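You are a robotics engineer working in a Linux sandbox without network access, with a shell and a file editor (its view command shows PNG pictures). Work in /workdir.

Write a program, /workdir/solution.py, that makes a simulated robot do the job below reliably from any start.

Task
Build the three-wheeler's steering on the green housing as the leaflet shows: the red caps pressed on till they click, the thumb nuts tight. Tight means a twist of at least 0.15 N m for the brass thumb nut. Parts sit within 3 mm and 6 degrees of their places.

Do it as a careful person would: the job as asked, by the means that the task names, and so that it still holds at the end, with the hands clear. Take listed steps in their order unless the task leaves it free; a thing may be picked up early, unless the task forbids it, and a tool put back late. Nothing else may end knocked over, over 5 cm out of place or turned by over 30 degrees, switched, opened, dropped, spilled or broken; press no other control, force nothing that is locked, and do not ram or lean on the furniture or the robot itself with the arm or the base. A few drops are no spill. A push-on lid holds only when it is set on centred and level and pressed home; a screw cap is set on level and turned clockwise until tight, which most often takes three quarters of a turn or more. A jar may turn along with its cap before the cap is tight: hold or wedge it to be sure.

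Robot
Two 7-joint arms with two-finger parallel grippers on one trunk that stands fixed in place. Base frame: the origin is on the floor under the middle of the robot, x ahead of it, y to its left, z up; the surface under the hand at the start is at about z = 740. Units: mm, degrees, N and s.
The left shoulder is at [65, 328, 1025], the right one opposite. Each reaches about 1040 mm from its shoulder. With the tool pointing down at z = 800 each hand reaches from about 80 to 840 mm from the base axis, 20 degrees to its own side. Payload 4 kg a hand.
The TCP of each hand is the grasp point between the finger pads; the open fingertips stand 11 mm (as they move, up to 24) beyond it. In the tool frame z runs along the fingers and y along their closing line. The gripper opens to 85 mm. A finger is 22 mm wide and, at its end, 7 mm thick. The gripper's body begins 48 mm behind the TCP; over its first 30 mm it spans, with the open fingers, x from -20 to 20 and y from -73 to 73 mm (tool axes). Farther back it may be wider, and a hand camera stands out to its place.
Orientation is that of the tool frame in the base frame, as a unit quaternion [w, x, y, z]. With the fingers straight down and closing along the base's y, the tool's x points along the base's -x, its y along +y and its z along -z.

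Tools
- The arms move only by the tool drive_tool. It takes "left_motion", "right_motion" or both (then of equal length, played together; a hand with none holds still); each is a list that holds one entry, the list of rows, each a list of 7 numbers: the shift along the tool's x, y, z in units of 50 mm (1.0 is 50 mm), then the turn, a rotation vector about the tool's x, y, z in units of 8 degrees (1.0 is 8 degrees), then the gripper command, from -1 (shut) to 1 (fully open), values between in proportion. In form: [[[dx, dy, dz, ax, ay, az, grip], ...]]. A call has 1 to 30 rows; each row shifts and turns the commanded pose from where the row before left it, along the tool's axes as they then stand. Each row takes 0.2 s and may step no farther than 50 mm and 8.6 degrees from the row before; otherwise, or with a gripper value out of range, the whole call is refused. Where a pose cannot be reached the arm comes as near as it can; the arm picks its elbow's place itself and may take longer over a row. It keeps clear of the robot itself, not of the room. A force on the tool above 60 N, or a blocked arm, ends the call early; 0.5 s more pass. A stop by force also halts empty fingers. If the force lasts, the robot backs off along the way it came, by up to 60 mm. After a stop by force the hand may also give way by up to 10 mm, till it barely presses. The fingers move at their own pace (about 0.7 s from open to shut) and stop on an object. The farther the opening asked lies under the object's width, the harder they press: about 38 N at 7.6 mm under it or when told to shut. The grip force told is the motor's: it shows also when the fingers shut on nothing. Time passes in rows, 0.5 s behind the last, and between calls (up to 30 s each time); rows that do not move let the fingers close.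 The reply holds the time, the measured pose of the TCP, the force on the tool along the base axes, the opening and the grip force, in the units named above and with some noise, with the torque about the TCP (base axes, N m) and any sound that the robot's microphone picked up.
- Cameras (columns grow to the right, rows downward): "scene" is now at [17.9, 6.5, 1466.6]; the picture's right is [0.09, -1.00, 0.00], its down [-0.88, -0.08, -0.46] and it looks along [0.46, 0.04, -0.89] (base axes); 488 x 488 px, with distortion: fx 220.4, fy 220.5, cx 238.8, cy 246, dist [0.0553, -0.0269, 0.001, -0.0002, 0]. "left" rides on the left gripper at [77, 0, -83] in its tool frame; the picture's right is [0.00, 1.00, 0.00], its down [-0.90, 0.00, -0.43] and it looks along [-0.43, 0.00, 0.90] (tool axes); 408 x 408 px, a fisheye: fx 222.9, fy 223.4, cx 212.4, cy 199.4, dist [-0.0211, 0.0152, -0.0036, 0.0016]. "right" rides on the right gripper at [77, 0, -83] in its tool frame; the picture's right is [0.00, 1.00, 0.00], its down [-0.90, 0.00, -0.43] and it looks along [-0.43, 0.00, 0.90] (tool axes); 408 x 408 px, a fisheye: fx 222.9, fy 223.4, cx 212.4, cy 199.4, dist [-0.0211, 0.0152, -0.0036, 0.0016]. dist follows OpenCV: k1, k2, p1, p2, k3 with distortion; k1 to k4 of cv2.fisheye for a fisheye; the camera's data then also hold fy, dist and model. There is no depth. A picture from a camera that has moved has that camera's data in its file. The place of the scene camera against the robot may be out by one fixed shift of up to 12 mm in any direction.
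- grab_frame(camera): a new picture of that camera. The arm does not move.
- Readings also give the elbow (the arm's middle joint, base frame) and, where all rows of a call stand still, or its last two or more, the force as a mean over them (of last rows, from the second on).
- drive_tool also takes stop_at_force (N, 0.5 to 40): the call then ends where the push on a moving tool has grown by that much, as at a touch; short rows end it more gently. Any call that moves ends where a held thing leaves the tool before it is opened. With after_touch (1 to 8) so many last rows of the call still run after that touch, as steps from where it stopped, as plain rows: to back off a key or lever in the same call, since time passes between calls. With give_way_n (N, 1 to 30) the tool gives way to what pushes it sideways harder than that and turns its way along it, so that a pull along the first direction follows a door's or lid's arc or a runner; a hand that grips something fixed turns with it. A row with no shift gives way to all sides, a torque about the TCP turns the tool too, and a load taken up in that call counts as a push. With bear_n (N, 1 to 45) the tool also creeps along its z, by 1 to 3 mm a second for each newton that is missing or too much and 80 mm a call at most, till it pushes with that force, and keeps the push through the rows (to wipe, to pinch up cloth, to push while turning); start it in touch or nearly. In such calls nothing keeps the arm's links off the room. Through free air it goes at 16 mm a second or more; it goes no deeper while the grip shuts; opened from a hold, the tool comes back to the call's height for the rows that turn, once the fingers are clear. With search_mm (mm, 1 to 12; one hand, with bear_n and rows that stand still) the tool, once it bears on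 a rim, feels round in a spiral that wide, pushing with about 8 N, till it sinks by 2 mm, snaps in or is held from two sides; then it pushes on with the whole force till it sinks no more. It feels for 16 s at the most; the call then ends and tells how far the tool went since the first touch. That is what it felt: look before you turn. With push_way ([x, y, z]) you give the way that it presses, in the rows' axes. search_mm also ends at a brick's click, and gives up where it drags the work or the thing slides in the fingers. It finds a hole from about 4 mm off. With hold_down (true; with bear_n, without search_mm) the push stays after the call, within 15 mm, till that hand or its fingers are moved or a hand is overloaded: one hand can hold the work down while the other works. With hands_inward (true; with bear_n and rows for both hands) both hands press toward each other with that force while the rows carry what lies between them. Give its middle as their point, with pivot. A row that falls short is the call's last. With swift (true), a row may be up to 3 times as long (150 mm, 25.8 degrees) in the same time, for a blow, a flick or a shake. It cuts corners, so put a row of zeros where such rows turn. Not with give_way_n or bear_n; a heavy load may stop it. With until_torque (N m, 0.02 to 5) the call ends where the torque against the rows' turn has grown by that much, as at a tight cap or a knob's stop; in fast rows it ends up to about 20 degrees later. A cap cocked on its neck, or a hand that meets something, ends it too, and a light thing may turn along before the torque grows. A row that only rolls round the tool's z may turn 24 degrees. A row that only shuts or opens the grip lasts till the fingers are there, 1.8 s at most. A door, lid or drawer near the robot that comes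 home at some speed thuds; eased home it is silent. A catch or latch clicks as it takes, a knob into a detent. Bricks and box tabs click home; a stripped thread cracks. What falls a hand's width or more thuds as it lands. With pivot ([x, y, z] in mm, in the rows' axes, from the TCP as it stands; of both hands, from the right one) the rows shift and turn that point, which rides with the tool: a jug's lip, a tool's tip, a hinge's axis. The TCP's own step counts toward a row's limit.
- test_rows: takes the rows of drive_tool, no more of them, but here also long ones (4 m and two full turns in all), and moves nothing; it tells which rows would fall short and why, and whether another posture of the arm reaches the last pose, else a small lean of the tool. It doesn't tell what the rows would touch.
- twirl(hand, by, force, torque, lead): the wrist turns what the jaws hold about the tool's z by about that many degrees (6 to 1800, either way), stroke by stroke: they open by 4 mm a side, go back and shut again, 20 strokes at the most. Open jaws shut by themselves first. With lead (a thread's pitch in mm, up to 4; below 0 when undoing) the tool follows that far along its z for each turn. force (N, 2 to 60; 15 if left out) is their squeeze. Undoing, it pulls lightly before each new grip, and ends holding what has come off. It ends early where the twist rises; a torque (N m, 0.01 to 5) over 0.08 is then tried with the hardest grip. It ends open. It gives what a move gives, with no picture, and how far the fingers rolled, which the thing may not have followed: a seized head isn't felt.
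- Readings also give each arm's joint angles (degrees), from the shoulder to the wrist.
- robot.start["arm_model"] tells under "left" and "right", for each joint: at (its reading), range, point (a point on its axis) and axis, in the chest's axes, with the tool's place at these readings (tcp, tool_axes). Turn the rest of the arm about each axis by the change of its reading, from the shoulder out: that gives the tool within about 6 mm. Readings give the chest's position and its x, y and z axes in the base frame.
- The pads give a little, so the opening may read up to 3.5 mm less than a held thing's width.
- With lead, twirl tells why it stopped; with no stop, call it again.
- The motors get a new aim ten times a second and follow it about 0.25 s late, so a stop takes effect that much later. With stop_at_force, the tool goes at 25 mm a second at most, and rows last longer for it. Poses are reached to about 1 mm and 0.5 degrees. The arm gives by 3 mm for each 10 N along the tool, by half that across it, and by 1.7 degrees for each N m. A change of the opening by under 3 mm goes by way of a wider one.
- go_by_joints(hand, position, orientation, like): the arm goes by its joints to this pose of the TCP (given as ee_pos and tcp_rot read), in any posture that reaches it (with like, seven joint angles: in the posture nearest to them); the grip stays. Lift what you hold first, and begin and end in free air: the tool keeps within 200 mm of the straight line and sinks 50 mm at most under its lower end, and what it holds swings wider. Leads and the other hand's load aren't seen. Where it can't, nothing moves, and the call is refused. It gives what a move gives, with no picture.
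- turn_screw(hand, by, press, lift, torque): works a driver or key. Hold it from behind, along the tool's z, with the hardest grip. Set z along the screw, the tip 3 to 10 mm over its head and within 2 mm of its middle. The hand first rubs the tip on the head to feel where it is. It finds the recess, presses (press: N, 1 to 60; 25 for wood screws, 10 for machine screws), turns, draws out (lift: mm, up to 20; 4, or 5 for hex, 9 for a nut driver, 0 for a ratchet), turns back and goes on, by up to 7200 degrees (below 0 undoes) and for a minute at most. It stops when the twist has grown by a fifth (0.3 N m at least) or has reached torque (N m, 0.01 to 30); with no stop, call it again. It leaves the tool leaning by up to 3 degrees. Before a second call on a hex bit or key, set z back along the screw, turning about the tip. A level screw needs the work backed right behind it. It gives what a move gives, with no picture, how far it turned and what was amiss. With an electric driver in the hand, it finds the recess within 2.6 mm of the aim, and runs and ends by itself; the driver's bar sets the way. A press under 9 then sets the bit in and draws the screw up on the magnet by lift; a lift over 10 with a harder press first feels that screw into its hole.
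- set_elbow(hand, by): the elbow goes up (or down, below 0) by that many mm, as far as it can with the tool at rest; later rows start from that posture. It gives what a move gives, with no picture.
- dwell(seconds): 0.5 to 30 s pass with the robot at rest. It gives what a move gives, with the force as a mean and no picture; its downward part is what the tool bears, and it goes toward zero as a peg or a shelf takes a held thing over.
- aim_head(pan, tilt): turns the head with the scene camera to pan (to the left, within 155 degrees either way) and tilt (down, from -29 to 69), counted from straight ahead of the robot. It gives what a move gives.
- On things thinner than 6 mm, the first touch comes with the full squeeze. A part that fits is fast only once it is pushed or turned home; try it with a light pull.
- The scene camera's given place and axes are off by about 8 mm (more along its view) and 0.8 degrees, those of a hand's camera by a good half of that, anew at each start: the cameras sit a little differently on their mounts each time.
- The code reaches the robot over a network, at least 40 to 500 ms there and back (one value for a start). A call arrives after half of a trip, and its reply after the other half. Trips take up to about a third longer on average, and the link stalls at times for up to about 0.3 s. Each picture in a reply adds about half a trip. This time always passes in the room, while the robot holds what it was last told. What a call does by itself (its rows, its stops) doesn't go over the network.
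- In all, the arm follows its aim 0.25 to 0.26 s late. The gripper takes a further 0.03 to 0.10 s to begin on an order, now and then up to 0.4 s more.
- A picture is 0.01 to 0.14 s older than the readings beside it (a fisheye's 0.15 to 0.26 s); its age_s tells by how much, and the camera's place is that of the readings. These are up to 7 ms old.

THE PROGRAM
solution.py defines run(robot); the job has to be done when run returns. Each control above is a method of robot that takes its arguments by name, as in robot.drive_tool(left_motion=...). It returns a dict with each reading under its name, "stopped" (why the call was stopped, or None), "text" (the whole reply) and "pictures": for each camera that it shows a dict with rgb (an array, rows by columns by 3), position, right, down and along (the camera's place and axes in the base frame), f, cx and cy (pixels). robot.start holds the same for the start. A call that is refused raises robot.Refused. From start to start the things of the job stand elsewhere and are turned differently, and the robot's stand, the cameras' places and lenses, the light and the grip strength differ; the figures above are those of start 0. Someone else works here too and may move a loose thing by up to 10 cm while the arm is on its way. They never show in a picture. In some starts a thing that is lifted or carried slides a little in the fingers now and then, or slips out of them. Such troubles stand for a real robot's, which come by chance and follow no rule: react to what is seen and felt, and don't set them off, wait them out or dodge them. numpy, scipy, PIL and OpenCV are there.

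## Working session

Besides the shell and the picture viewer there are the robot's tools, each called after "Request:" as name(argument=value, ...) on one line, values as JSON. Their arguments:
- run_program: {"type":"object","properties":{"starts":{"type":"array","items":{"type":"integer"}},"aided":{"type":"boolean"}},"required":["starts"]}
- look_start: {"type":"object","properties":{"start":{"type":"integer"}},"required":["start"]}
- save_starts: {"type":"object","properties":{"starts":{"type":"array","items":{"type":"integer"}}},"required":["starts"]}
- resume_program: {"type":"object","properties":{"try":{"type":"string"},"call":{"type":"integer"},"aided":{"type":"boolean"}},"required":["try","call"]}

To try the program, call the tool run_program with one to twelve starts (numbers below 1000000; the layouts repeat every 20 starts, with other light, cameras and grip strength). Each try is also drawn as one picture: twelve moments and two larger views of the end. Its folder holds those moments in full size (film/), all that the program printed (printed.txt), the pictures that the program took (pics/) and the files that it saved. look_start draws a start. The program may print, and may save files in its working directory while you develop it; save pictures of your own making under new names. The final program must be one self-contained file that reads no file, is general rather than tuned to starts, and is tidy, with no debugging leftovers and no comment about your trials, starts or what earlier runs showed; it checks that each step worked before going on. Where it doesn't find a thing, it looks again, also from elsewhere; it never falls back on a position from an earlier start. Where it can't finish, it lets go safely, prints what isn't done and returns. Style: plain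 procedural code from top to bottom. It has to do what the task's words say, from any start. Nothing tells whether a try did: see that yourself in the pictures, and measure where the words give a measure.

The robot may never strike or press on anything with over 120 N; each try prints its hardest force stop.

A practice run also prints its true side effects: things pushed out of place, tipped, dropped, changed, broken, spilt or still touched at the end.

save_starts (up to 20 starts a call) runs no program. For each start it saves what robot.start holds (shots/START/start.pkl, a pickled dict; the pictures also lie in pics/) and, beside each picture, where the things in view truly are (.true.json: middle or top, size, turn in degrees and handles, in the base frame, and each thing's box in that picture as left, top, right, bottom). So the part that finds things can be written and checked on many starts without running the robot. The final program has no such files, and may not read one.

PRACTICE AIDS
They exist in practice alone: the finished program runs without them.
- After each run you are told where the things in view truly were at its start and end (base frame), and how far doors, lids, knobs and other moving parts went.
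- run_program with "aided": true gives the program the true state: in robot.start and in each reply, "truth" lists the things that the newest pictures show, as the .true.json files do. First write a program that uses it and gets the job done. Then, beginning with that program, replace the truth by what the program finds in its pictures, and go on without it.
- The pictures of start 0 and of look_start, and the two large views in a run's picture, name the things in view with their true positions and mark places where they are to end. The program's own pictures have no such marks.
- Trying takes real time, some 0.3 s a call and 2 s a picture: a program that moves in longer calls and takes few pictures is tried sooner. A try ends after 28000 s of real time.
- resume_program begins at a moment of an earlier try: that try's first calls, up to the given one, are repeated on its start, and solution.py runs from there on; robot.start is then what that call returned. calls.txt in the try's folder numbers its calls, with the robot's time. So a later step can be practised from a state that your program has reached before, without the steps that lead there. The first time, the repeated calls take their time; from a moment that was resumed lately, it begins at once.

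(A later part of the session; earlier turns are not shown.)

View /workdir/pics/m.png

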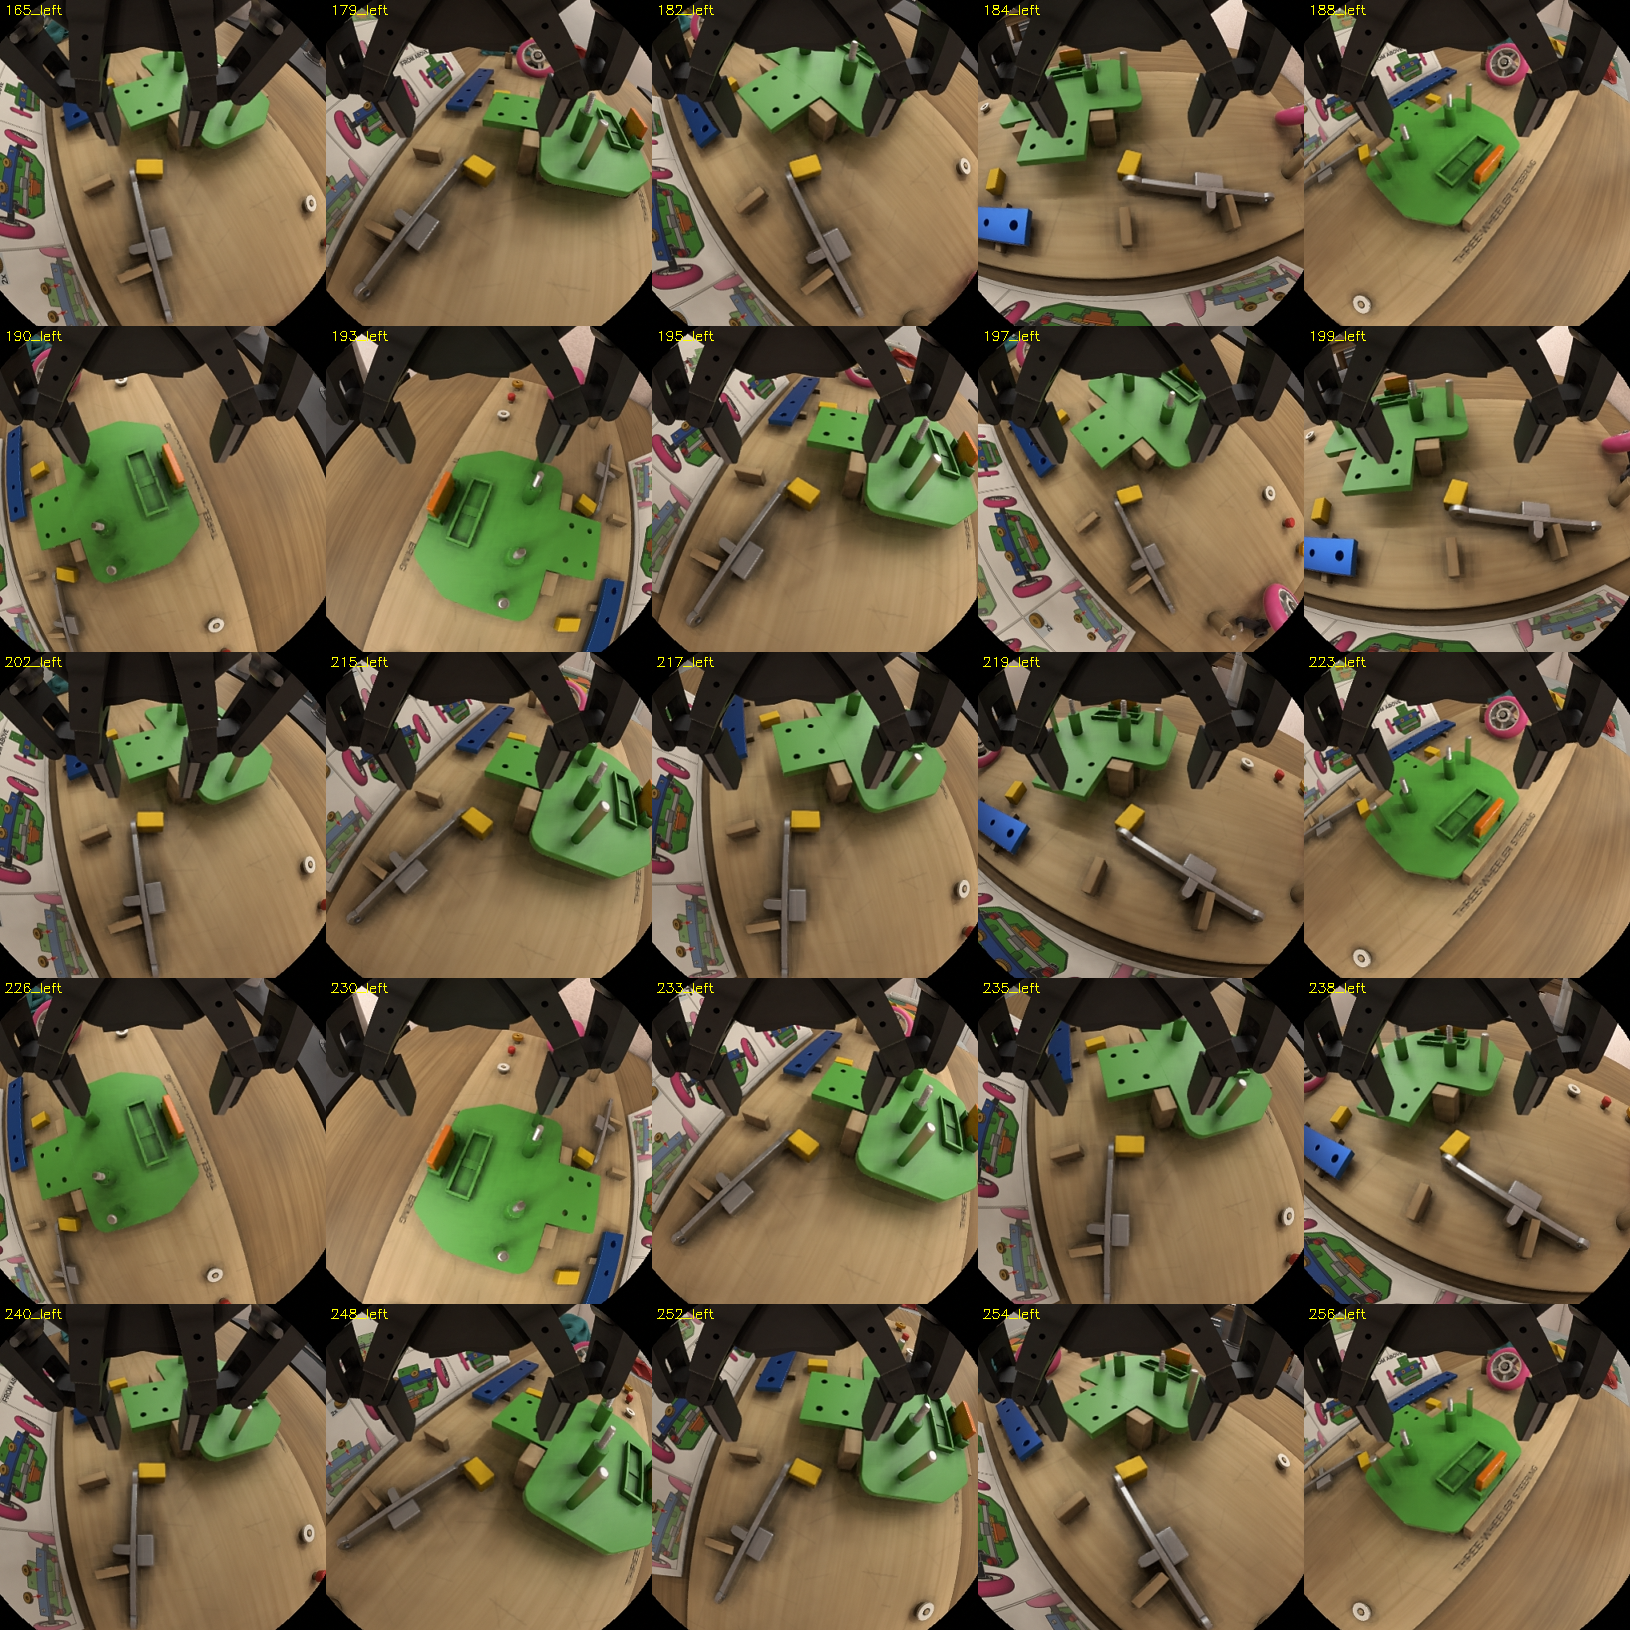

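```bash
cd /workdir && cat src/p5_find.py
```

```text
# ---------------------------------------------------------------- finding the parts

def screens(*but):
    """What can hide a part from a camera."""
    return [(solid, pose) for solid, pose in surroundings(*but)
            if not any(solid is other for other in (TABLE, WALLS, *state.cloth))]


def table_mask(view):
    """The pixels that show the table, not the hand, the leaflet or the room around."""
    if "table" not in view.maps:
        size = view.rgb.shape[0]
        grid = np.stack(np.meshgrid(*[np.arange(4, size, 8)] * 2), -1)
        ways = rays(view, grid.reshape(-1, 2))
        points = at_height(view, ways, TABLE_Z)
        seen = (ways[:, 2] < -0.35) & (np.abs(points[:, :2]) < [392, 592]).all(1)
        seen[seen] = in_sight(view, (points + 25 * ways)[seen], [(LEAFLET, pose_of(-4 * X))])
        view.maps["table"] = cv2.resize(seen.reshape(grid.shape[:2]).astype(np.float32), (size, size)) > 0.6
    return view.maps["table"]


def sightings(part, views):
    """Where the views agree on a patch of this part's colour and size, the surest places first."""
    colour, solid = part.looks[0]
    least, middle, most = np.sort(np.ptp(solid.points, axis=0))
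    others = [(other.solid, other.pose) for other in state.parts if other is not part and other.pose is not None]
    others += [(FITTINGS, state.housing)] if colour == "silver" else []
    lines = []
    for view in views:
        for ray, spread in patches(view, colour, table_mask(view)):
            for floor in (0, BOARD_Z, TABLE_Z):
                place = at_height(view, ray, floor + 0.45 * middle)
                if ground(place) > floor - 1:
                    break
            away = np.linalg.norm(place - view.eye)
            area = spread * away ** 2
            if (0.5 * least * middle < area < 2 * middle * most
                    and not hidden(view.eye, (place + 8 * ray)[None], others)[0]):
                lines.append((place, np.eye(3) - np.outer(ray, ray), min(area, least * most) / away))
    if not lines:
        return []
    points, across, weights = map(np.array, zip(*lines))
    near, places = 6 + 0.1 * most, []
    while weights.max() > 0 and len(places) < 8:
        tries = []
        for point in points[weights > 0]:
            place = point
            for scale in (2, 1, 1):
                misses = np.linalg.norm(np.einsum("nij,nj->ni", across, points - place), axis=1)
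                votes = weights / (1 + (misses / near / scale) ** 6)
                pulls = across * (votes / votes.sum())[:, None, None]
                place = np.linalg.solve(pulls.sum(0) + 0.003 * np.eye(3),
                                        np.einsum("nij,nj->i", pulls, points) + 0.003 * point)
            tries.append((votes.sum(), place, misses < max(near, misses[weights > 0].min() + 1)))
        _, place, used = max(tries, key=lambda one: one[0])
        places.append(np.array([*place[:2], max(place[2], ground(place) + least / 2)]))
        weights = weights * ~used
    return places


def fill(view, looks, pose, things=None):
    """How much of the outline's inside has the right colour, leaving out what these things hide."""
    colour, solid = looks[0]
    inner = apply(pose, np.vstack([middle + share * (lump[::len(lump) // 24 + 1] - middle)
                                   for lump, middle in zip(solid.lumps, solid.middles) for share in (0.6, 0.85)]))
    shares = sample(colour_map(view, colour, False), project(view, inner)[None])[0]
    shown = np.maximum(in_sight(view, inner, things), shares) if things else 1
    return shares.mean() / max(np.mean(shown), 0.3)


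def centred(part, rotation, place):
    return pose_of(place - rotation @ part.looks[0][1].middles[0], rotation)


def on_holder(place):
    return BOARD_Z + 1 < ground(place) < BOARD_Z + 9


def may_lean(part, pose):
    """Whether a part that lies flat in this pose has anything beside it to lean on, or rocks as the rod does."""
    beside = clearance(part.solid, shifted(pose, 6 * Z), surroundings(part)) < 3.5
    return part.name == "rod" or (beside and not on_holder(pose[:3, 3])) or lowest(part, pose) > ground(pose[:3, 3]) + 2


def borne(part, found):
    """The fit, marked down if it would have the part sink into the ground or hang in the air."""
    sunk = -clearance(part.solid, found.pose, [(TABLE, np.eye(4)), (BOARD, np.eye(4)), (DECK, state.housing)])
    found.share -= 0.15 * ramp(max(sunk, clearance(part.solid, found.pose, surroundings(part))), 1.5, 3.5)
    return found


def along_line(part, views, place):
    """Poses of a long part, rolled every way about the line near this place that best has its colour in all views."""
    colour, solid = part.looks[0]
    length, corner = np.ptp(solid.points), place - [120, 120, 90]
    grid = corner + 3 * np.moveaxis(np.indices((81, 81, 61)), 0, -1)
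    votes = np.mean([sample(colour_map(view, colour), project(view, grid.reshape(-1, 61, 3)))
                     for view in views], axis=0)
    votes = votes.reshape(grid.shape[:3]) ** 3
    if np.sum(votes > 0.5) < 20:
        return []
    ends = np.random.default_rng(0).choice(grid[votes > 0.5], (2, 60000))
    ends = ends[:, np.argsort(np.abs(np.linalg.norm(ends[0] - ends[1], axis=1) - 0.85 * length))[:4000]]
    middles, ways = ends.mean(0), unit(ends[0] - ends[1] + 1e-6)
    lines = middles[:, None] + ways[:, None] * np.linspace(-0.5, 0.5, 41)[:, None] * length
    best = map_coordinates(votes, (lines - corner).T / 3, order=1).sum(0).argmax()
    return [centred(part, up_turn(ways[best]).T @ turn(X, 90) @ turn(Y, roll), middles[best])
            for roll in range(0, 360, 30)]


def identify_plain(part, views, place, things):
    """Try every way a part can lie flat; let it lean only if that fits clearly better."""
    flats = []
    for up in part.rests[:1 if on_holder(place) else None]:
        guesses = []
        for yaw in range(0, 360, 15):
            guess = pose_of(rotation=turn(Z, yaw) @ up_turn(up))
            if all(np.sum(guess * (other @ part.turns), axis=(1, 2)).max() < 3.97 for other in guesses):
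                guesses.append(guess)
        guesses = sorted((shifted(guess, place) for guess in guesses),
                         key=lambda pose: -sum(fill(view, part.looks, pose) for view in views))
        flats += [fit(views[:3], part.looks, guess, things, LYING, (10, 6, 3)) for guess in guesses[:2]]
    goal = state.housing @ part.goal
    if np.hypot(*(place - goal[:3, 3])[:2]) < 20:
        flats += [fit(views[:3], part.looks, shifted(goal, z * Z), things, LYING, (6, 3)) for z in (0, 5, 10)]
    best = [one.pose for one in sorted(flats, key=by_evidence)[-4:]]
    flat = max((borne(part, fit(views, part.looks, pose, things, LYING, (4, 2))) for pose in best),
               key=lambda one: one.share + 0.05 * (one.pose[2, 2] > 0.9 and part.name != "rod"))
    if is_large(part):
        fits = [fit(views[:3], part.looks, guess, things, FREE, (8, 6, 3)) for guess in along_line(part, views, place)]
        best += [one.pose for one in sorted(fits, key=by_evidence)[-3:]]
    leaning = max((borne(part, fit(views, part.looks, pose, things, FREE, (8, 6, 4, 3, 2, 2))) for pose in best),
                  key=by_evidence)
    margin = 0.2 if part.name == "plate" else 0.08
    return leaning if leaning.share > flat.share + margin and may_lean(part, flat.pose) else flat


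def rolled(part, pose, degrees):
    """A knuckle's pose turned about its wheel's axle, or the rod's about its length."""
    return pose @ turned_about(np.eye(4), part.looks[0][1].middles[0], turn(Y, degrees))


def body_match(part, views, pose, things):
    """How many more of the visible spots on a knuckle's body are black than are not."""
    spots = apply(pose, [[x, 0, 10.3] for x in range(-52, 0, 6)] + [[0, 0, z] for z in (4, 12, 20)])
    things = things + [(part.looks[0][1], pose)]
    return sum((sample(colour_map(view, "black"), project(view, spots)[None])[0] - 0.6) @ in_sight(view, spots, things)
               for view in views)


def identify_knuckle(part, views, place, things):
    """Fit the wheel first, then find on which side of it the body sits and how it is turned."""
    guesses = [centred(part, turn(Z, yaw) @ turn(X, lean), place)
               for lean, yaw in [(90, 0)] + [(30, yaw) for yaw in range(0, 360, 30)]]
    wheel = best_fit(views, part.looks[:1], guesses, things, FREE, (16, 12, 8, 4))
    if wheel.share < 0.4:
        return wheel
    guesses = [rolled(part, wheel.pose @ turned_about(np.eye(4), part.looks[0][1].middles[0], flip), roll)
               for flip in HALF_TURNS[:2] for roll in range(0, 360, 15)]
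    guesses = [guess for guess in guesses if lowest(part, guess) > TABLE_Z - 9] or guesses
    guesses.sort(key=lambda pose: -body_match(part, views, pose, things))
    return max((fit(views, part.looks, guess, things, FREE) for guess in guesses[:5]), key=by_evidence)


def identify(part, views, place):
    """The part's most likely pose with its middle near this place, from the views that show it best."""
    probes = place + radius_of(part) * box(-0.5, 0.5, -0.5, 0.5, 0, 0.2)
    views = sorted(views, key=lambda view: np.linalg.norm(view.eye - place)
                   / (in_sight(view, probes, screens(part)).mean() ** 2 + 0.01))[:4]
    things = in_the_way(screens(part), [view.eye for view in views], place, radius_of(part) + 5)
    found = (identify_knuckle if part.name == "knuckle" else identify_plain)(part, views, place, things)
    middle = apply(found.pose, part.looks[0][1].middles[0])
    on_its_pin = np.hypot(*(middle - (state.housing @ part.goal)[:3, 3])[:2]) < 5 and middle[2] > 0
    if middle[2] < TABLE_Z or (inside(middle, screens(part)) and not on_its_pin):
        found.share = 0
    elif part.name != "knuckle":
        found.share *= ramp(max(fill(view, part.looks, found.pose, things) for view in views), 0.2, 0.6)
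    return found


def mirrored(pose):
    """Where the other knuckle would be if its wheel and arm lay as this one's do."""
    return pose @ pose_of(24 * Z, turn(X, 180))


def survey(parts, views):
    """Give each of these parts its pose from the views; twins go to the side of their places."""
    for name in ("knuckle", "plate", "cap", "block", "rod", "bush", "nut", "reflector"):
        twins, fits = [part for part in parts if part.name == name], []
        for place in sightings(twins[0], views)[:len(twins) + 4] if twins else []:
            if sum(found.share > 0.8 for found in fits) < len(twins):
                fits.append(identify(twins[0], views, place))
        poses = []
        for found in sorted(fits, key=lambda found: -found.share):
            if found.share > 0.5 and all(gap(twins[0].solid, found.pose, twins[0].solid, pose) > -2 for pose in poses):
                poses.append(found.pose)
        for part, pose in zip(twins, sorted(poses[:len(twins)], key=lambda pose: -pose[1, 3])):
            part.pose = mirrored(pose) if name == "knuckle" and part is not twins[0] else pose


def spot_cloth(views):
    """The heap of cloth beside the board, if there is one, as a solid to keep clear of."""
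    masks = [(colour_map(view, "teal") > 0.5) & table_mask(view) for view in views]
    view, mask = max(zip(views, masks), key=lambda pair: pair[1].sum())
    if mask.sum() < 1500:
        return []
    rim = max(cv2.findContours(mask.astype(np.uint8), cv2.RETR_EXTERNAL, cv2.CHAIN_APPROX_NONE)[0], key=len)
    foot = at_height(view, rays(view, cv2.convexHull(rim)[:, 0]), TABLE_Z + 25) - 25 * Z
    return [solid_of(np.vstack([foot, foot - 30 * unit(foot - foot.mean(0)) + 70 * Z]))]


def examine(part, place, again=True):
    """Look closely from several sides for the part near this place; True if it is found."""
    arm, views, found = nearest_arm(place), [], None
    sides = [(-arm.side * heading, pitch) for heading, pitch in ((125, 55), (180, 85), (235, 55), (80, 50), (180, 45))]
    if part.name == "knuckle":
        x, y, _ = middle_of(part) - apply(part.pose, 12 * Z)
        sides[:3] = [(np.degrees(np.arctan2(y, x)) + aside, 42) for aside in (-70, 0, 70)]
    for heading, pitch in sides:
        views.append(look(arm, place, 200 if is_large(part) else 165, heading + 25 * part.misses, pitch,
                          screens(part), views))
        if len(views) < 3:
            continue
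        places = sorted(sightings(part, views)[:4], key=lambda other: np.linalg.norm(other - place))
        fits = [identify(part, views, other) for other in places[:2] + [place] if np.linalg.norm(other - place) < 160]
        found = max(fits, key=lambda one: one.share * (one.evidence > 10))
        if found.share > 0.72:
            break
    if found.share < 0.52 or found.evidence < 10:
        return False
    part.pose = find_tab(part, views, found.pose) if part.name == "rod" else found.pose
    if again and (np.linalg.norm(middle_of(part) - place) > 35 or found.share < 0.65):
        return examine(part, middle_of(part), False)
    above_ground = lowest(part, part.pose) - ground(middle_of(part))
    if abs(above_ground) < 2.5 and not is_large(part):
        part.pose = shifted(part.pose, -above_ground * Z)
    if part.name == "cap" and not on_holder(middle_of(part)):
        find_hole(part, arm, views)
    return part.name != "knuckle" or right_way_round(part, views)


def tab_merit(part, views, pose):
    """How well the rod's tab and tongue fit the views, with a little in favour of its standing upright."""
    edges = np.vstack([match_edges(view, part.looks, pose, screens(part), 2) for view in views])
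    return (verdict(pose, edges[np.abs(apply(inverse(pose), edges[:, :3])[:, 1]) < 15]).evidence
            + 4.5 * (pose[2, 2] > 0.9))


def find_tab(part, views, pose):
    """The bar's outline tells little of the rod's roll: give the pose rolled to fit the tab, at rest if in doubt."""
    level, rolls = rolled(part, pose, np.degrees(np.arctan2(pose[2, 0], pose[2, 2]))), range(-180, 180, 3)
    merits = [tab_merit(part, views, rolled(part, level, roll)) for roll in rolls]
    best = rolls[gaussian_filter1d(merits, 1, mode="wrap").argmax()]
    if abs(abs(best) - ROD_ON_SIDE) < 7:
        best = np.copysign(ROD_ON_SIDE, best)
    poses = [fit(views, part.looks, rolled(part, level, roll), screens(part), LYING, (3, 2)).pose
             for roll in (best, 0, 180)]
    return max(poses, key=lambda one: tab_merit(part, views, one) + 8 * (abs(one[2, 0]) < 0.01))


def find_hole(part, arm, views):
    """A cap's outline is the same from both ends: turn its pose so that its foot is the end with the dark hole."""
    x, y, z = part.pose[:3, 2]
    if abs(z) < 0.7:
        views = views + [look(arm, middle_of(part), 165, np.degrees(np.arctan2(y * s, x * s)), 38) for s in SIDES]
    vote = 0
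    for view in views:
        end = np.sign(part.pose[:3, 2] @ (view.eye - middle_of(part)))
        facing = abs(part.pose[:3, 2] @ unit(view.eye - middle_of(part)))
        hole, rim = (apply(part.pose, cylinder(0, 0, radius, 6 * end, 6 * end, 8)) for radius in (1, 5))
        if facing > 0.45 and in_sight(view, hole, screens(part)).all():
            dark, light = (np.median(sample(view.rgb, project(view, ring)[None])[0, :, 0]) for ring in (hole, rim))
            vote += end * facing * (dark / light - 0.85)
            note("hole", end, facing, dark / light)  #D
    if vote < 0:
        part.pose = part.pose @ pose_of(rotation=turn(Y, 180))


def right_way_round(part, views):
    """Tell the two mirror knuckles apart by their pins; if they were mixed up, swap them and say False."""
    twin = next(other for other in named(part.name) if other is not part)
    own, other = (fit(views, one.looks, pose, screens(part), FREE)
                  for one, pose in ((part, part.pose), (twin, mirrored(part.pose))))
    if twin.fitted or other.evidence < own.evidence + 8:
        return True
    part.pose, twin.pose = None if twin.pose is None else mirrored(twin.pose), other.pose
    return False


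def nook_views(arm):
    """Close views over the housing and under its rim, on this arm's side."""
    views = []
    for x, y, z, heading, pitch in ((-40, 30, 5, 150, 50), (-80, 65, -34, 180, 80), (-45, 85, -34, 50, 45),
                                    (-10, 85, -34, 90, 55), (30, 80, -34, 140, 45), (70, 35, -34, 100, 45),
                                    (130, 60, -34, 90, 70), (190, 130, -34, 80, 60)):
        views.append(look(arm, (x, y * arm.side, z), 200, -arm.side * heading, pitch, screens(), views))
    return views


def locate(part):
    """Find the part where it was last seen, or else anywhere on the table, or in the nooks round the housing."""
    last = np.zeros(3) if part.pose is None else middle_of(part)
    if part.pose is not None and examine(part, np.array([*last[:2], min(last[2], ground(last) + 45)])):
        return True
    first = nearest_arm(last)
    for search in (overview, nook_views):
        for arm in (first, state.arms[-first.side]):
            part.pose = None
            views = search(arm)
            fits = [identify(part, views, place) for place in sightings(part, views)]
            note("SEARCH:", arm.name, search.__name__, [(round(f.share, 2), f.pose[:3, 3]) for f in fits])  #D
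            for found in sorted(fits, key=lambda one: -one.share)[:2]:
                part.pose = found.pose
                if found.share > 0.2 and examine(part, middle_of(part)):
                    return True
    part.pose = None
    return False
```

```bash
cd /workdir && cat src/p6_plan.py
```

```text
# ---------------------------------------------------------------- choosing grasps

APPROACH = 55.0
REGRASP_COST = 4.0
FACE_TO_FACE, EDGE_TO_EDGE = (X, Y, Z), (X + Y, X - Y, X + Z, X - Z, Y + Z, Y - Z)
PADS_BELOW = {"plate": 12, "bush": 6, "cap": 5, "nut": 3}
SPOTS = ([(x, y) for x in (-175, -215, -260) for y in range(-400, 401, 100)]
         + [(15, y * s) for y in (180, 290, 470) for s in SIDES])


def reach_costs(arm, tools, lean=73, back=APPROACH):
    """How awkward each tool pose is for this arm; infinite if out of reach or leaning over too far."""
    leans = np.degrees(np.arccos(np.clip(-tools[..., 2, 2], -1, 1)))
    worst = strain(arm, np.array([tools, pose_of(25 * Z) @ tools, tools @ pose_of(-back * Z)])).max(0)
    return np.where(leans > lean, np.inf, 3 * worst ** 2 + (leans / 45) ** 2)


def least_room(tool, width, spare, things, enough=0.3):
    """The hand's least clearance as it comes to this pose, open by `spare` more than `width`, and closes there.

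    The check ends as soon as the clearance is not enough.
    """
    way, room = -APPROACH * tool[:3, 2], np.inf
    hard = [(solid, pose) for solid, pose in things if not any(solid is cloth for cloth in state.cloth)]
    fingers, links, back = hand_solids(width + spare + 1)
    for solid, pose, near, sweep, margin in ((back, tool, things, way, 6), (fingers, tool, hard, way, 0),
                                             (links, tool, things, way, 1.5),
                                             (fingers, shifted(tool, way), hard, 90 * Z, 0)):
        room = min(room, clearance(solid, pose, near, sweep) - margin)
        if room <= enough:
            return room
    between = clearance(hand_solids(width - 2)[0], backed(tool, 1), hard)
    return min(room, max(between, 4 * between))


def hand_room(tool, width, things):
    """How much wider than `width` the fingers can open on their way to this pose, and the cost of the tightness."""
    for spare, cost in ((16, 0), (9, 0.4), (4.5, 1.5)):
        room = least_room(tool, width, spare, things)
        if room > 0.3:
            return spare, cost + max(0, 1 - room / 4)
        if room < -7:
            break
    return 0, np.inf


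def grasp_costs(grasps, poses, things, **limits):
    """The cost of each grasp of a part in each pose, as [pose, hand, grasp]."""
    tools = np.asarray(poses)[:, None] @ [grasp.pose for grasp in grasps]
    costs = (np.stack([reach_costs(arm, tools, **limits) for arm in state.arms.values()], 1)
             + [grasp.cost / 2 for grasp in grasps])
    for p, g in np.argwhere(np.isfinite(costs.min(1))):
        costs[p, :, g] += hand_room(tools[p, g], grasps[g].width, things)[1]
    return costs


def askew(grasp, by):
    """A deep wheel grasp begun this many degrees out of the wheel's plane: the squeeze then rights the wheel."""
    depth, skew = 37.3 - DEEP_GRIP, np.radians(by)
    width = 12 + 12 / np.cos(skew) + (depth + 12 * skew) * np.tan(skew)
    way = np.sign(grasp.pose[1, 1] * grasp.pose[1, 3])
    change = turned_about(np.eye(4), (fingertip(24) - depth) * Z, turn(X, way * by))
    change = change @ pose_of([0, way * (width / 2 - 12), 12 * skew + fingertip(24) - fingertip(width)])
    return new_grasp(grasp.pose @ change, width, grasp.cost + 1.4 + (by / 21) ** 2 if grasp.kind == "deep" else np.inf)


def ways_to_pick(part):
    """The part's like poses, each with the grasps as they are begun, and their costs."""
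    poses, things = part.pose @ part.turns, surroundings(part)
    ways, costs = [(pose, part.grasps) for pose in poses], [grasp_costs(part.grasps, poses, things)]
    for by in (12, 24, 36) if part.name == "knuckle" else ():
        ways.append((part.pose, [askew(grasp, by) for grasp in part.grasps]))
        costs.append(grasp_costs(ways[-1][1], poses, things))
    return ways, np.vstack(costs)


def free_spots(part):
    space = solid_of(cylinder(0, 0, radius_of(part) + 8, 4, 90, 12))
    things = [thing for thing in surroundings(part) if thing[0] is not TABLE]
    spots = [np.array([*spot, ground([*spot, 0])]) for spot in SPOTS]
    return [spot for spot in spots if clearance(space, pose_of(spot), things) > 3]


def resting_places(part):
    """Poses in which to put the part down on free ground, the likely cost of each grasp there, and their risks."""
    spots, bare_table, poses, costs, risks = free_spots(part), [(TABLE, pose_of(-TABLE_Z * Z))], [], [], []
    for up, risk in part.stands if spots else []:
        rest = pose_of(rotation=up_turn(unit(up)))
        x, y, _ = apply(rest, part.looks[0][1].middles[0])
        rest = shifted(rest, [-x, -y, PADS_BELOW.get(part.name, 0) - lowest(part, rest)])
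        tools = (rest @ part.turns)[:, None] @ [grasp.pose for grasp in part.grasps]
        moves = np.array([pose_of(spot, turn(Z, yaw)) for spot in spots for yaw in range(0, 360, 30)])
        table = np.full((len(moves), 2, len(part.grasps)), np.inf)
        for t, g in np.argwhere(tools[..., 2, 2] < -0.28):
            cost = part.grasps[g].cost / 2 + hand_room(tools[t, g], part.grasps[g].width, bare_table)[1]
            for a, arm in enumerate(state.arms.values()):
                table[:, a, g] = np.minimum(table[:, a, g], cost + reach_costs(arm, moves @ tools[t, g]))
        poses += list(moves @ rest)
        costs += list(table)
        risks += [risk] * len(moves)
    return poses, np.array(costs), np.array(risks)


def best_move(part, here, at_end, onward=0, rest=None):
    """The cheapest hand and grasp, from their costs here and for each of the part's like poses at the end."""
    totals = here + at_end + onward
    t, a, g = np.unravel_index(totals.argmin(), totals.shape)
    return SimpleNamespace(arm=state.arms[SIDES[a]], grasp=part.grasps[g], choice=(a, g), cost=totals.min(),
                           rest=rest, turn=part.turns[t])


def best_chain(here, there, costs):
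    """The least cost of a way to the goal with up to three new grasps, and the (place, grasp) pairs that it uses."""
    onward, stages = there, []
    for _ in range(3):
        leaving = costs + onward + REGRASP_COST
        arriving = costs + leaving.min((1, 2), keepdims=True)
        stages.insert(0, (arriving, leaving, onward))
        onward = np.minimum(there, arriving.min(0))
    totals, chain = here + arriving.min(0), []
    a, g = np.unravel_index(totals.argmin(), totals.shape)
    for arriving, leaving, onward in stages:
        n = arriving[:, a, g].argmin()
        chain.append((n, g))
        a, g = np.unravel_index(leaving[n].argmin(), totals.shape)
        chain.append((n, g))
        if there[a, g] == onward[a, g]:
            break
    return totals.min(), chain


def by_way_of_table(part, here, there, limit):
    """The first move of the best way to the goal by new grasps; None if none is cheaper than `limit`."""
    places, costs, risks = resting_places(part)
    things, checked = surroundings(part), {}
    while places and len(checked) < 600:
        total, chain = best_chain(here, there, costs + risks[:, None, None] / 2)
        if total >= limit:
            break
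        if all(pair in checked for pair in chain):
            n, g = chain[0]
            move = best_move(part, here, checked[n, g],
                             np.where(np.arange(len(part.grasps)) == g, 0, np.inf), places[n])
            move.cost = total
            return move
        for n, g in set(chain) - set(checked):
            checked[n, g] = grasp_costs([part.grasps[g]], places[n] @ part.turns, things)
            costs[n, :, g] = checked[n, g].min(0)[:, 0] - 0.3
    return None


def route(part, here, aside):
    """The best hand and grasp, given their costs here, and where to take the part with them.

    That is its place on the housing if one grasp will do, else a better pose on the table.
    """
    goals = shifted(state.housing @ part.goal, part.short * Z) @ part.turns
    at_goal = grasp_costs(part.grasps, goals, surroundings(part), lean=part.lean, back=25)
    move = best_move(part, here, at_goal, np.inf if aside else 0)
    if move.cost > here.min() + at_goal.min() + REGRASP_COST:
        move = by_way_of_table(part, here, at_goal.min(0), move.cost) or move
    return move if np.isfinite(move.cost) else None


def pinches(part, lines):
    """Each way to grip the part, or a lump of it, along one of these lines through its box: the width, a frame
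    amid the touching faces with its y along the closing line and its z downmost, and how far the faces reach."""
    ways = []
    for lump, line in [*product(part.solid.lumps, lines), (part.solid.points, Z)]:
        line = unit(line * np.ptp(lump, axis=0))
        width, face = np.ptp(lump @ line), lump[lump @ line < min(lump @ line) + 0.1]
        middle = (face.min(0) + face.max(0) + width * line) / 2
        for pose, side in product(part.pose @ part.turns, SIDES):
            closing = side * pose[:3, :3] @ line
            if width < 45 and abs(closing[2]) < 0.85:
                level = unit(np.cross(Z, closing))
                frame = pose_of(apply(pose, middle), np.array([level, closing, np.cross(level, closing)]).T)
                ways.append((width, frame, pose[:3, :3] * 0.35 * np.ptp(face, axis=0)))
    return ways


def try_pinch(part, things, arm, pinch, choice, limit=np.inf):
    """The move that makes this pinch with the hand placed by eight numbers from -1 to 1, and its cost."""
    width, frame, reach = pinch
    lean, tip, twist, slide, depth = choice[3:] * [70, 15, 14, 9, 6]
    frame = shifted(frame, reach @ choice[:3]) @ pose_of(rotation=turn(Y, lean) @ turn(X, tip) @ turn(Z, twist))
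    tool = frame @ pose_of([slide, 0, depth + 7.5 - fingertip(width)])
    cost = (reach_costs(arm, tool) + np.linalg.norm(frame[:3, 3] - middle_of(part)) / 15
            + (tip / 10) ** 2 + (twist / 8) ** 2 + (slide / 6) ** 2 + (min(depth, 0) / 5) ** 2)
    room = -np.inf if cost >= limit else least_room(tool, width, 4.5, things, 3 - (limit - cost) / 4)
    if cost + 4 * (3 - room) < limit:
        room = min(room, *(2 * gap(piece, tool, part.solid, part.pose) - 1.4 for piece in hand_solids(width + 4.5)))
    grasp = new_grasp(inverse(part.pose) @ tool, width, 0, "makeshift")
    return SimpleNamespace(arm=arm, option=pinch, choice=choice, grasp=grasp, begun=grasp, pose=part.pose, rest=None,
                           room=room, cost=cost + 4 * max(3 - room, 0))


def openness(place, things):
    """The share of the sky that a small part at this place can see."""
    sky = np.vstack([cylinder(0, 0, radius, 60, 60) for radius in (15, 30, 50, 80)])
    return np.mean([~hidden(eye, eye + sky, things) for eye in place + cylinder(0, 0, 6, 0, 0, 4)])


def slides(part):
    """Each free way along the ground that takes the part more into the open: a frame amid the part
    with its x along that way, the way's length and the openness gained."""
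    things, middle, ways = surroundings(part), middle_of(part), []
    now = openness(middle, things)
    for heading, far in product(range(0, 360, 20), (7, 14, 22, 32)):
        way = turn(Z, heading) @ X
        if clearance(part.solid, shifted(part.pose, 2 * way + 2 * Z), things, far * way) > 0:
            ways.append((pose_of(middle, turn(Z, heading)), far, openness(middle + far * way, things) - now))
    return [way for way in ways if way[2] > 0.025]


def try_push(part, things, arm, slide, choice, limit=np.inf):
    """The move that makes the part slide so, with the shut fingers placed by six numbers from -1 to 1, and its cost."""
    (frame, far, gain), fingers = slide, hand_solids(2)[0]
    half = frame[2, 3] - lowest(part, part.pose)
    roll, behind, aside, above = choice[2:6] * [180, 12, 16, half - 1]
    rotation = turn([*choice[:2], 0], 70) @ turn(Z, roll) @ turn(Y, 180)
    tool = backed(frame @ pose_of([-radius_of(part) - 8 - behind, aside, 0], rotation), fingertip(2))
    tool = shifted(tool, (frame[2, 3] + above - apply(tool, fingers.points)[:, 2].min()) * Z)
    run_up = gap(fingers, tool, part.solid, part.pose, -APPROACH * tool[:3, 2])
    stroke = (far + max(run_up, 0)) * frame[:3, 0]
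    off_centre = gap(fingers, tool, solid_of(box(-60, 60, 0, 0, -half, half / 2)), frame)
    cost = (reach_costs(arm, np.array([tool, shifted(tool, stroke)])).max()
            + abs(run_up) / 8 + off_centre / 2 - 15 * gain ** 0.5)
    room = min(2 * run_up - 1.4, 4 - off_centre)
    for share in (0, 1, 0.5):
        if cost + 8 * max(1.5 - room, 0) < limit:
            room = min(room, least_room(shifted(tool, share * stroke), 2, 0, things, 1.5 - (limit - cost) / 8))
    return SimpleNamespace(arm=arm, option=slide, choice=choice, tool=tool, stroke=stroke,
                           room=room, cost=cost + 8 * max(1.5 - room, 0))


def search(part, trial, options):
    """The best move that a random search finds for a part in a tight spot; None if no move has room.

    A little less room will do each time that the part has been found stuck there.
    """
    dice, things = np.random.default_rng(len(part.tries)), surroundings(part)
    moves = [trial(part, things, arm, options[dice.integers(len(options))],
                   dice.uniform(-1, 1, 8) * dice.uniform(0.3, 1))
             for arm in state.arms.values() for _ in range(500 * bool(options))]
    for keep, step in ((30, 0.4), (16, 0.25), (8, 0.15), (4, 0.1), (2, 0.05)):
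        moves = sorted((move for move in moves if np.isfinite(move.cost)), key=lambda move: move.cost)[:keep]
        for k in list(range(len(moves))) * (600 // keep):
            old = moves[k]
            choice = np.clip(old.choice + dice.normal(0, step, 8) * (dice.random(8) < 0.5), -1, 1)
            moves[k] = min(old, trial(part, things, old.arm, old.option, choice, old.cost), key=lambda move: move.cost)
    note("fetch", [(move.cost, move.room) for move in moves][:1])  #D
    enough = 0.3 - 0.8 * min(part.stuck, 2)
    return min((move for move in moves if move.room > enough), key=lambda move: move.cost, default=None)


def plan(part, aside=False):
    """The part's best next move from where it lies; None if no hand can get at it."""
    ways, picks = ways_to_pick(part)
    move = route(part, picks.min(0), aside)
    if not move:
        return (search(part, try_pinch, pinches(part, FACE_TO_FACE))
                or search(part, try_pinch, pinches(part, EDGE_TO_EDGE)))
    move.pose, begun = ways[picks[(slice(None), *move.choice)].argmin()]
    move.begun = begun[move.choice[1]]
    return move


def replan(part, arm, grasp, aside):
    """The best move for the held part, as it now sits in the fingers."""
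    part.grasps.append(new_grasp(inverse(part.hold), grasp.width, 0, grasp.kind))
    here = np.full((2, len(part.grasps)), np.inf)
    here[SIDES.index(arm.side), -1] = 0
    move = route(part, here, aside)
    part.grasps.pop()
    return move
```

```bash
cd /workdir && cat src/p3_motion.py
```

```text
# ---------------------------------------------------------------- the arms

def make_arm(name, side):
    """Work out the arm's measures by turning the maker's model to its zero posture."""
    model = state.robot.start["arm_model"][name]
    moved, points, axes = pose_of(state.robot.start["chest position"]), [], []
    for at, point, axis in zip(model["at"], model["point"], model["axis"]):
        points.append(apply(moved, point))
        axes.append(moved[:3, :3] @ axis)
        moved = moved @ turned_about(np.eye(4), np.array(point), turn(unit(axis), -at))
    heights = [points[1][2], points[3][2], points[5][2], apply(moved, model["tcp"])[2]]
    arm = SimpleNamespace(name=name, side=side, shoulder=np.array([*points[0][:2], heights[0]]),
                          links=np.diff(heights), signs=np.sign(np.sum(axes, axis=1)),
                          board=np.eye(4), opening=85.0, lens=None, lens_turn=np.eye(3), tint=np.ones(3))
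    arm.aim = tool_pose(arm)
    arm.home = pose_of([340, 340 * side, 1000], turn(Z, -130 * side) @ turn(Y, 180))
    return arm


def tool_pose(arm):
    w, x, y, z = state.reading[arm.name + "_tcp_rot"]
    rotation = Rotation.from_quat([x, y, z, w]).as_matrix()
    return inverse(arm.board) @ pose_of(state.reading[arm.name + "_ee_pos"], rotation)


def opening_of(arm):
    return state.reading[arm.name + "_opening"]


def joints_of(arm):
    return np.array(state.reading[arm.name + "_joint angles"]) * arm.signs


def set_board(arm, board):
    """Take `board`, a pose in the present frame, as the board's frame from now on."""
    arm.board = arm.board @ board
    arm.aim, arm.home = inverse(board) @ arm.aim, inverse(board) @ arm.home


def wrist_from_shoulder(arm, poses):
    return poses[..., :3, 3] - poses[..., :3, 2] * arm.links[2] - apply(inverse(arm.board), arm.shoulder)


def joints_for(arm, poses):
    """The joint angles that reach a pose, or each of many, with the elbow straight up."""
    upper, fore, _ = arm.links
    wrist = wrist_from_shoulder(arm, poses) @ arm.board[:3, :3].T
    span = np.clip(np.linalg.norm(wrist, axis=-1), 150, upper + fore - 0.1)
    swing = np.arctan2(wrist[..., 1], wrist[..., 0])
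    lean = np.arccos(unit(wrist)[..., 2]) - np.arccos((upper ** 2 + span ** 2 - fore ** 2) / (2 * upper * span))
    bend = np.arccos((span ** 2 - upper ** 2 - fore ** 2) / (2 * upper * fore))
    hinge = np.stack([-np.sin(swing), np.cos(swing), 0 * swing], -1)
    forearm = np.stack([np.cos(swing) * np.sin(lean + bend), np.sin(swing) * np.sin(lean + bend),
                        np.cos(lean + bend)], -1)
    m = np.stack([np.cross(hinge, forearm), hinge, forearm], -2) @ arm.board[:3, :3] @ poses[..., :3, :3]
    return np.degrees([swing, lean, 0 * swing, bend, np.arctan2(m[..., 1, 2], m[..., 0, 2]),
                       np.arccos(np.clip(m[..., 2, 2], -1, 1)), np.arctan2(-m[..., 2, 1], m[..., 2, 0])])


def pose_for(arm, joints):
    pose = pose_of(arm.shoulder)
    for joint, axis, length in zip(joints, (Z, Y) * 4, (0, 0, arm.links[0], 0, arm.links[1], 0, arm.links[2])):
        pose = pose @ pose_of(length * Z, turn(axis, joint))
    return inverse(arm.board) @ pose @ pose_of(rotation=turn(Z, 180))


def strain(arm, poses):
    """0 for a pose in easy reach, up to 1 near the limits, infinite beyond them.

    The limits are those of the joints, and the room left to the trunk, the other arm and the wall.
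    """
    q = joints_for(arm, poses)
    room = [q[3] - 13, 138 - q[3], 115 - abs(q[4]), q[5] - 14, 112 - q[5], (158 - abs(q[6])) / 2]
    for behind in (0, arm.links[2]):
        place = poses[..., :3, 3] - behind * poses[..., :3, 2]
        x, y, _ = np.moveaxis(apply(arm.board, place), -1, 0)
        room += [(arm.side * y + 70 + 0.8 * np.maximum(x - 340, 0)) / 6, (x - 170) / 3]
    room = np.min(room + [WALL_Y - 80 - place[..., 1]], axis=0)
    return np.where(room < 0, np.inf, np.clip(1 - room / 18, 0, 1))


def within_reach(arm, pose):
    """The pose, drawn level toward the shoulder as far as the arm's length asks."""
    wrist = wrist_from_shoulder(arm, pose)
    level = np.sqrt(max((arm.links[0] + arm.links[1] - 8) ** 2 - wrist[2] ** 2, 1))
    return shifted(pose, -unit(wrist * [1, 1, 0]) * max(0, np.hypot(*wrist[:2]) - level))


def nearest_arm(place):
    return min(state.arms.values(), key=lambda arm: np.linalg.norm(apply(arm.board, place) - arm.shoulder))


def drive(arm, poses, step=45.0, pause=0, openings=None, **options):
    """Move through these poses in straight lines. False if the robot stopped on the way."""
    rows, aims = [], [arm.aim]
    for pose, opening in zip(poses, openings or [arm.opening] * len(poses)):
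        start = aims[-1]
        shift, roll = pose[:3, 3] - start[:3, 3], turn_vector(start[:3, :3].T @ pose[:3, :3])
        count = int(max(np.linalg.norm(shift) / step, np.linalg.norm(roll) / 8.4)) + 1
        for _ in range(count):
            move = shift @ aims[-1][:3, :3] / count
            rows.append([*move / 50, *roll / count / 8, np.clip(opening / 42.5 - 1, -1, 1)])
            aims.append(aims[-1] @ pose_of(move, turn(roll / count)))
        arm.opening = opening
    rows += [[0] * 6 + rows[-1][6:]] * pause
    aims += aims[-1:] * pause
    for first in range(0, len(rows), 30):
        motion = {arm.name + "_motion": [np.array(rows[first:first + 30], float).tolist()]}
        state.reading = state.robot.drive_tool(**motion, **options)
        state.sounds += [line for line in state.reading["text"].splitlines() if line.startswith("heard")]
        arm.aim, now = aims[min(first + 30, len(rows))], tool_pose(arm)
        if "lies on the row's line" in (state.reading["stopped"] or ""):
            way = unit(arm.aim[:3, 3] - aims[first][:3, 3])
            arm.aim = shifted(arm.aim, way * (way @ (now[:3, 3] - arm.aim[:3, 3])))
        astray = distance(arm.aim, now) > 9 or angle(arm.aim, now) > 3
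        if astray and not options and not state.reading["stopped"]: note("ASTRAY:", delta(np.eye(4), arm.aim, now), len(rows), joints_of(arm), state.reading["text"].splitlines()[0][:200])  #D
        if (astray or distance(aims[0], now) > 60 or "bear_n" in options
                or "measured one" in (state.reading["stopped"] or "")):
            arm.aim = now
        if astray or state.reading["stopped"]:
            return False
    return True


def set_fingers(arm, opening):
    drive(arm, [arm.aim], openings=[float(np.clip(opening, 0, 85))])


def feel(arm, shift, force=5.0, step=4.0):
    """Shift the hand slowly. False if it touched something on the way."""
    return drive(arm, [shifted(arm.aim, shift)], step, stop_at_force=force)


def press(arm, force, depth=0, **options):
    """Bear straight down with this force, long enough to sink by this depth."""
    drive(arm, [arm.aim], pause=2 + int(depth / 2), bear_n=force, push_way=(-arm.aim[2, :3]).tolist(), **options)


def settle(arm, pose, tolerance=0.35):
    """Correct the aim until the measured TCP is at the pose; the joints stick a little."""
    for _ in range(5):
        now = tool_pose(arm)
        error = pose[:3, 3] - now[:3, 3]
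        if np.hypot(*error[:2]) < tolerance and abs(error[2]) < tolerance + 0.3 and angle(pose, now) < 0.5:
            return
        gain = 1.0 if np.linalg.norm(error) > 1.5 else 0.7
        roll = turn_vector(pose[:3, :3] @ now[:3, :3].T) * (angle(pose, now) > 0.4)
        if not drive(arm, [pose_of(arm.aim[:3, 3] + gain * error, turn(roll) @ arm.aim[:3, :3])], 5, stop_at_force=8):
            return


def set_posture(arm, pose):
    """Go to a pose in free air by the joints, ending with the elbow straight up."""
    target = arm.board @ pose
    x, y, z, w = Rotation.from_matrix(target[:3, :3]).as_quat().tolist()
    try:
        state.reading = state.robot.go_by_joints(
            hand=arm.name, position=target[:3, 3].tolist(), orientation=[w, x, y, z],
            like=(joints_for(arm, pose) * arm.signs).tolist())
    except state.robot.Refused:
        return False
    arrived = distance(tool_pose(arm), pose) < 3
    arm.aim = pose if arrived else tool_pose(arm)
    return arrived


def elbow_room(arm):
    return WALL_Y - apply(inverse(arm.board), state.reading[arm.name + "_elbow"])[1]


def raise_elbow(arm):
    """The elbow drifts sideways as the hand turns; bring it back up, and sooner if it nears the wall."""
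    if elbow_room(arm) < 135 and joints_of(arm)[2] < -8:
        note("tuck", elbow_room(arm), joints_of(arm)[2])  #D
        if set_posture(arm, arm.aim):
            note("tucked", elbow_room(arm), joints_of(arm)[2])  #D
            return
    elif abs(joints_of(arm)[2]) < 25:
        return
    state.reading = state.robot.set_elbow(hand=arm.name, by=300)
    drive(arm, [arm.aim], pause=2)
    note("elbow", joints_of(arm)[2], elbow_room(arm))  #D


def follow(arm, way, step, **options):
    """Drive along a way through free air, in stages so short that the elbow cannot drift into the wall.

    False if the robot stops, or if the wrist has swung through its straight posture.
    """
    while way and joints_of(arm)[5] > 0:
        count = max(int((elbow_room(arm) - 75) / 15), 3)
        if not drive(arm, way[:count], step, pause=2, **options):
            return False
        raise_elbow(arm)
        way = way[count:]
    return joints_of(arm)[5] > 0


def swing(arm, start, end):
    """Poses along an even turn of the joints, never sinking below the straight line."""
    q0, q1 = joints_for(arm, start), joints_for(arm, end)
    count = int(max(np.abs(q1 - q0).max() / 7.5, distance(start, end) / 40)) + 1
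    path = []
    for share in np.arange(1, count) / count:
        pose = pose_for(arm, q0 + share * (q1 - q0))
        pose[2, 3] = start[2, 3] + share * (end[2, 3] - start[2, 3])
        path.append(within_reach(arm, pose))
    return path + [end]


def holding(arm):
    return arm.opening == 0 and opening_of(arm) > 2.5


def travel(arm, goal, held=None):
    """Bring the hand, and the part it holds, to a pose in free air by the lowest clear way."""
    other = state.arms[-arm.side]
    if goal is not arm.home and distance(other.aim, other.home) > 30:
        travel(other, other.home)
    things = surroundings(held)
    load = [(solid, np.eye(4)) for solid in hand_solids(max(arm.opening, opening_of(arm)))]
    load += [(held.solid, held.hold)] if held else []
    best = None
    for height, corner in product((TABLE_Z, 40, 70, 100, 130, 160, 200, 240), ((400, 600), (140, 480), (60, 420))):
        lifted = [within_reach(arm, shifted(pose, max(0, height - pose[2, 3]) * Z)) for pose in (arm.aim, goal)]
        ends = [shifted(pose, [*np.minimum(corner - pose[:2, 3], 0), 0]) for pose in lifted]
        path = [lifted[0], ends[0], *swing(arm, *ends), lifted[1]]
        room = min(clearance(solid, pose @ at, things, (after @ at - pose @ at)[:3, 3])
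                   for pose, after in zip(path, path[1:]) for solid, at in load)
        if best is None or room > best[0] + 1:
            best = room, [arm.aim, *path, goal]
        if room > 13:
            break
    if best[0] < 8: note("TIGHT:", best[0], arm.aim[:3, 3], goal[:3, 3])  #D
    way = [pose for before, pose in zip(best[1], best[1][1:]) if not np.allclose(before, pose, atol=1e-3)]
    if follow(arm, way or [goal], 30 if held else 45, **({"stop_at_force": 10} if best[0] < 3 else {})):
        return True
    note("TRAVEL FAILED", goal[:3, 3], goal[:3, 2], distance(goal, tool_pose(arm)), angle(goal, tool_pose(arm)), joints_of(arm), joints_for(arm, goal))  #D
    if held and not holding(arm):
        return False
    feel(arm, within_reach(arm, shifted(arm.aim, max(0, 170 - arm.aim[2, 3]) * Z))[:3, 3] - arm.aim[:3, 3], 15)
    above = within_reach(arm, shifted(goal, max(0, 170 - goal[2, 3]) * Z))
    return set_posture(arm, above) and drive(arm, [goal], 30, pause=2)
```

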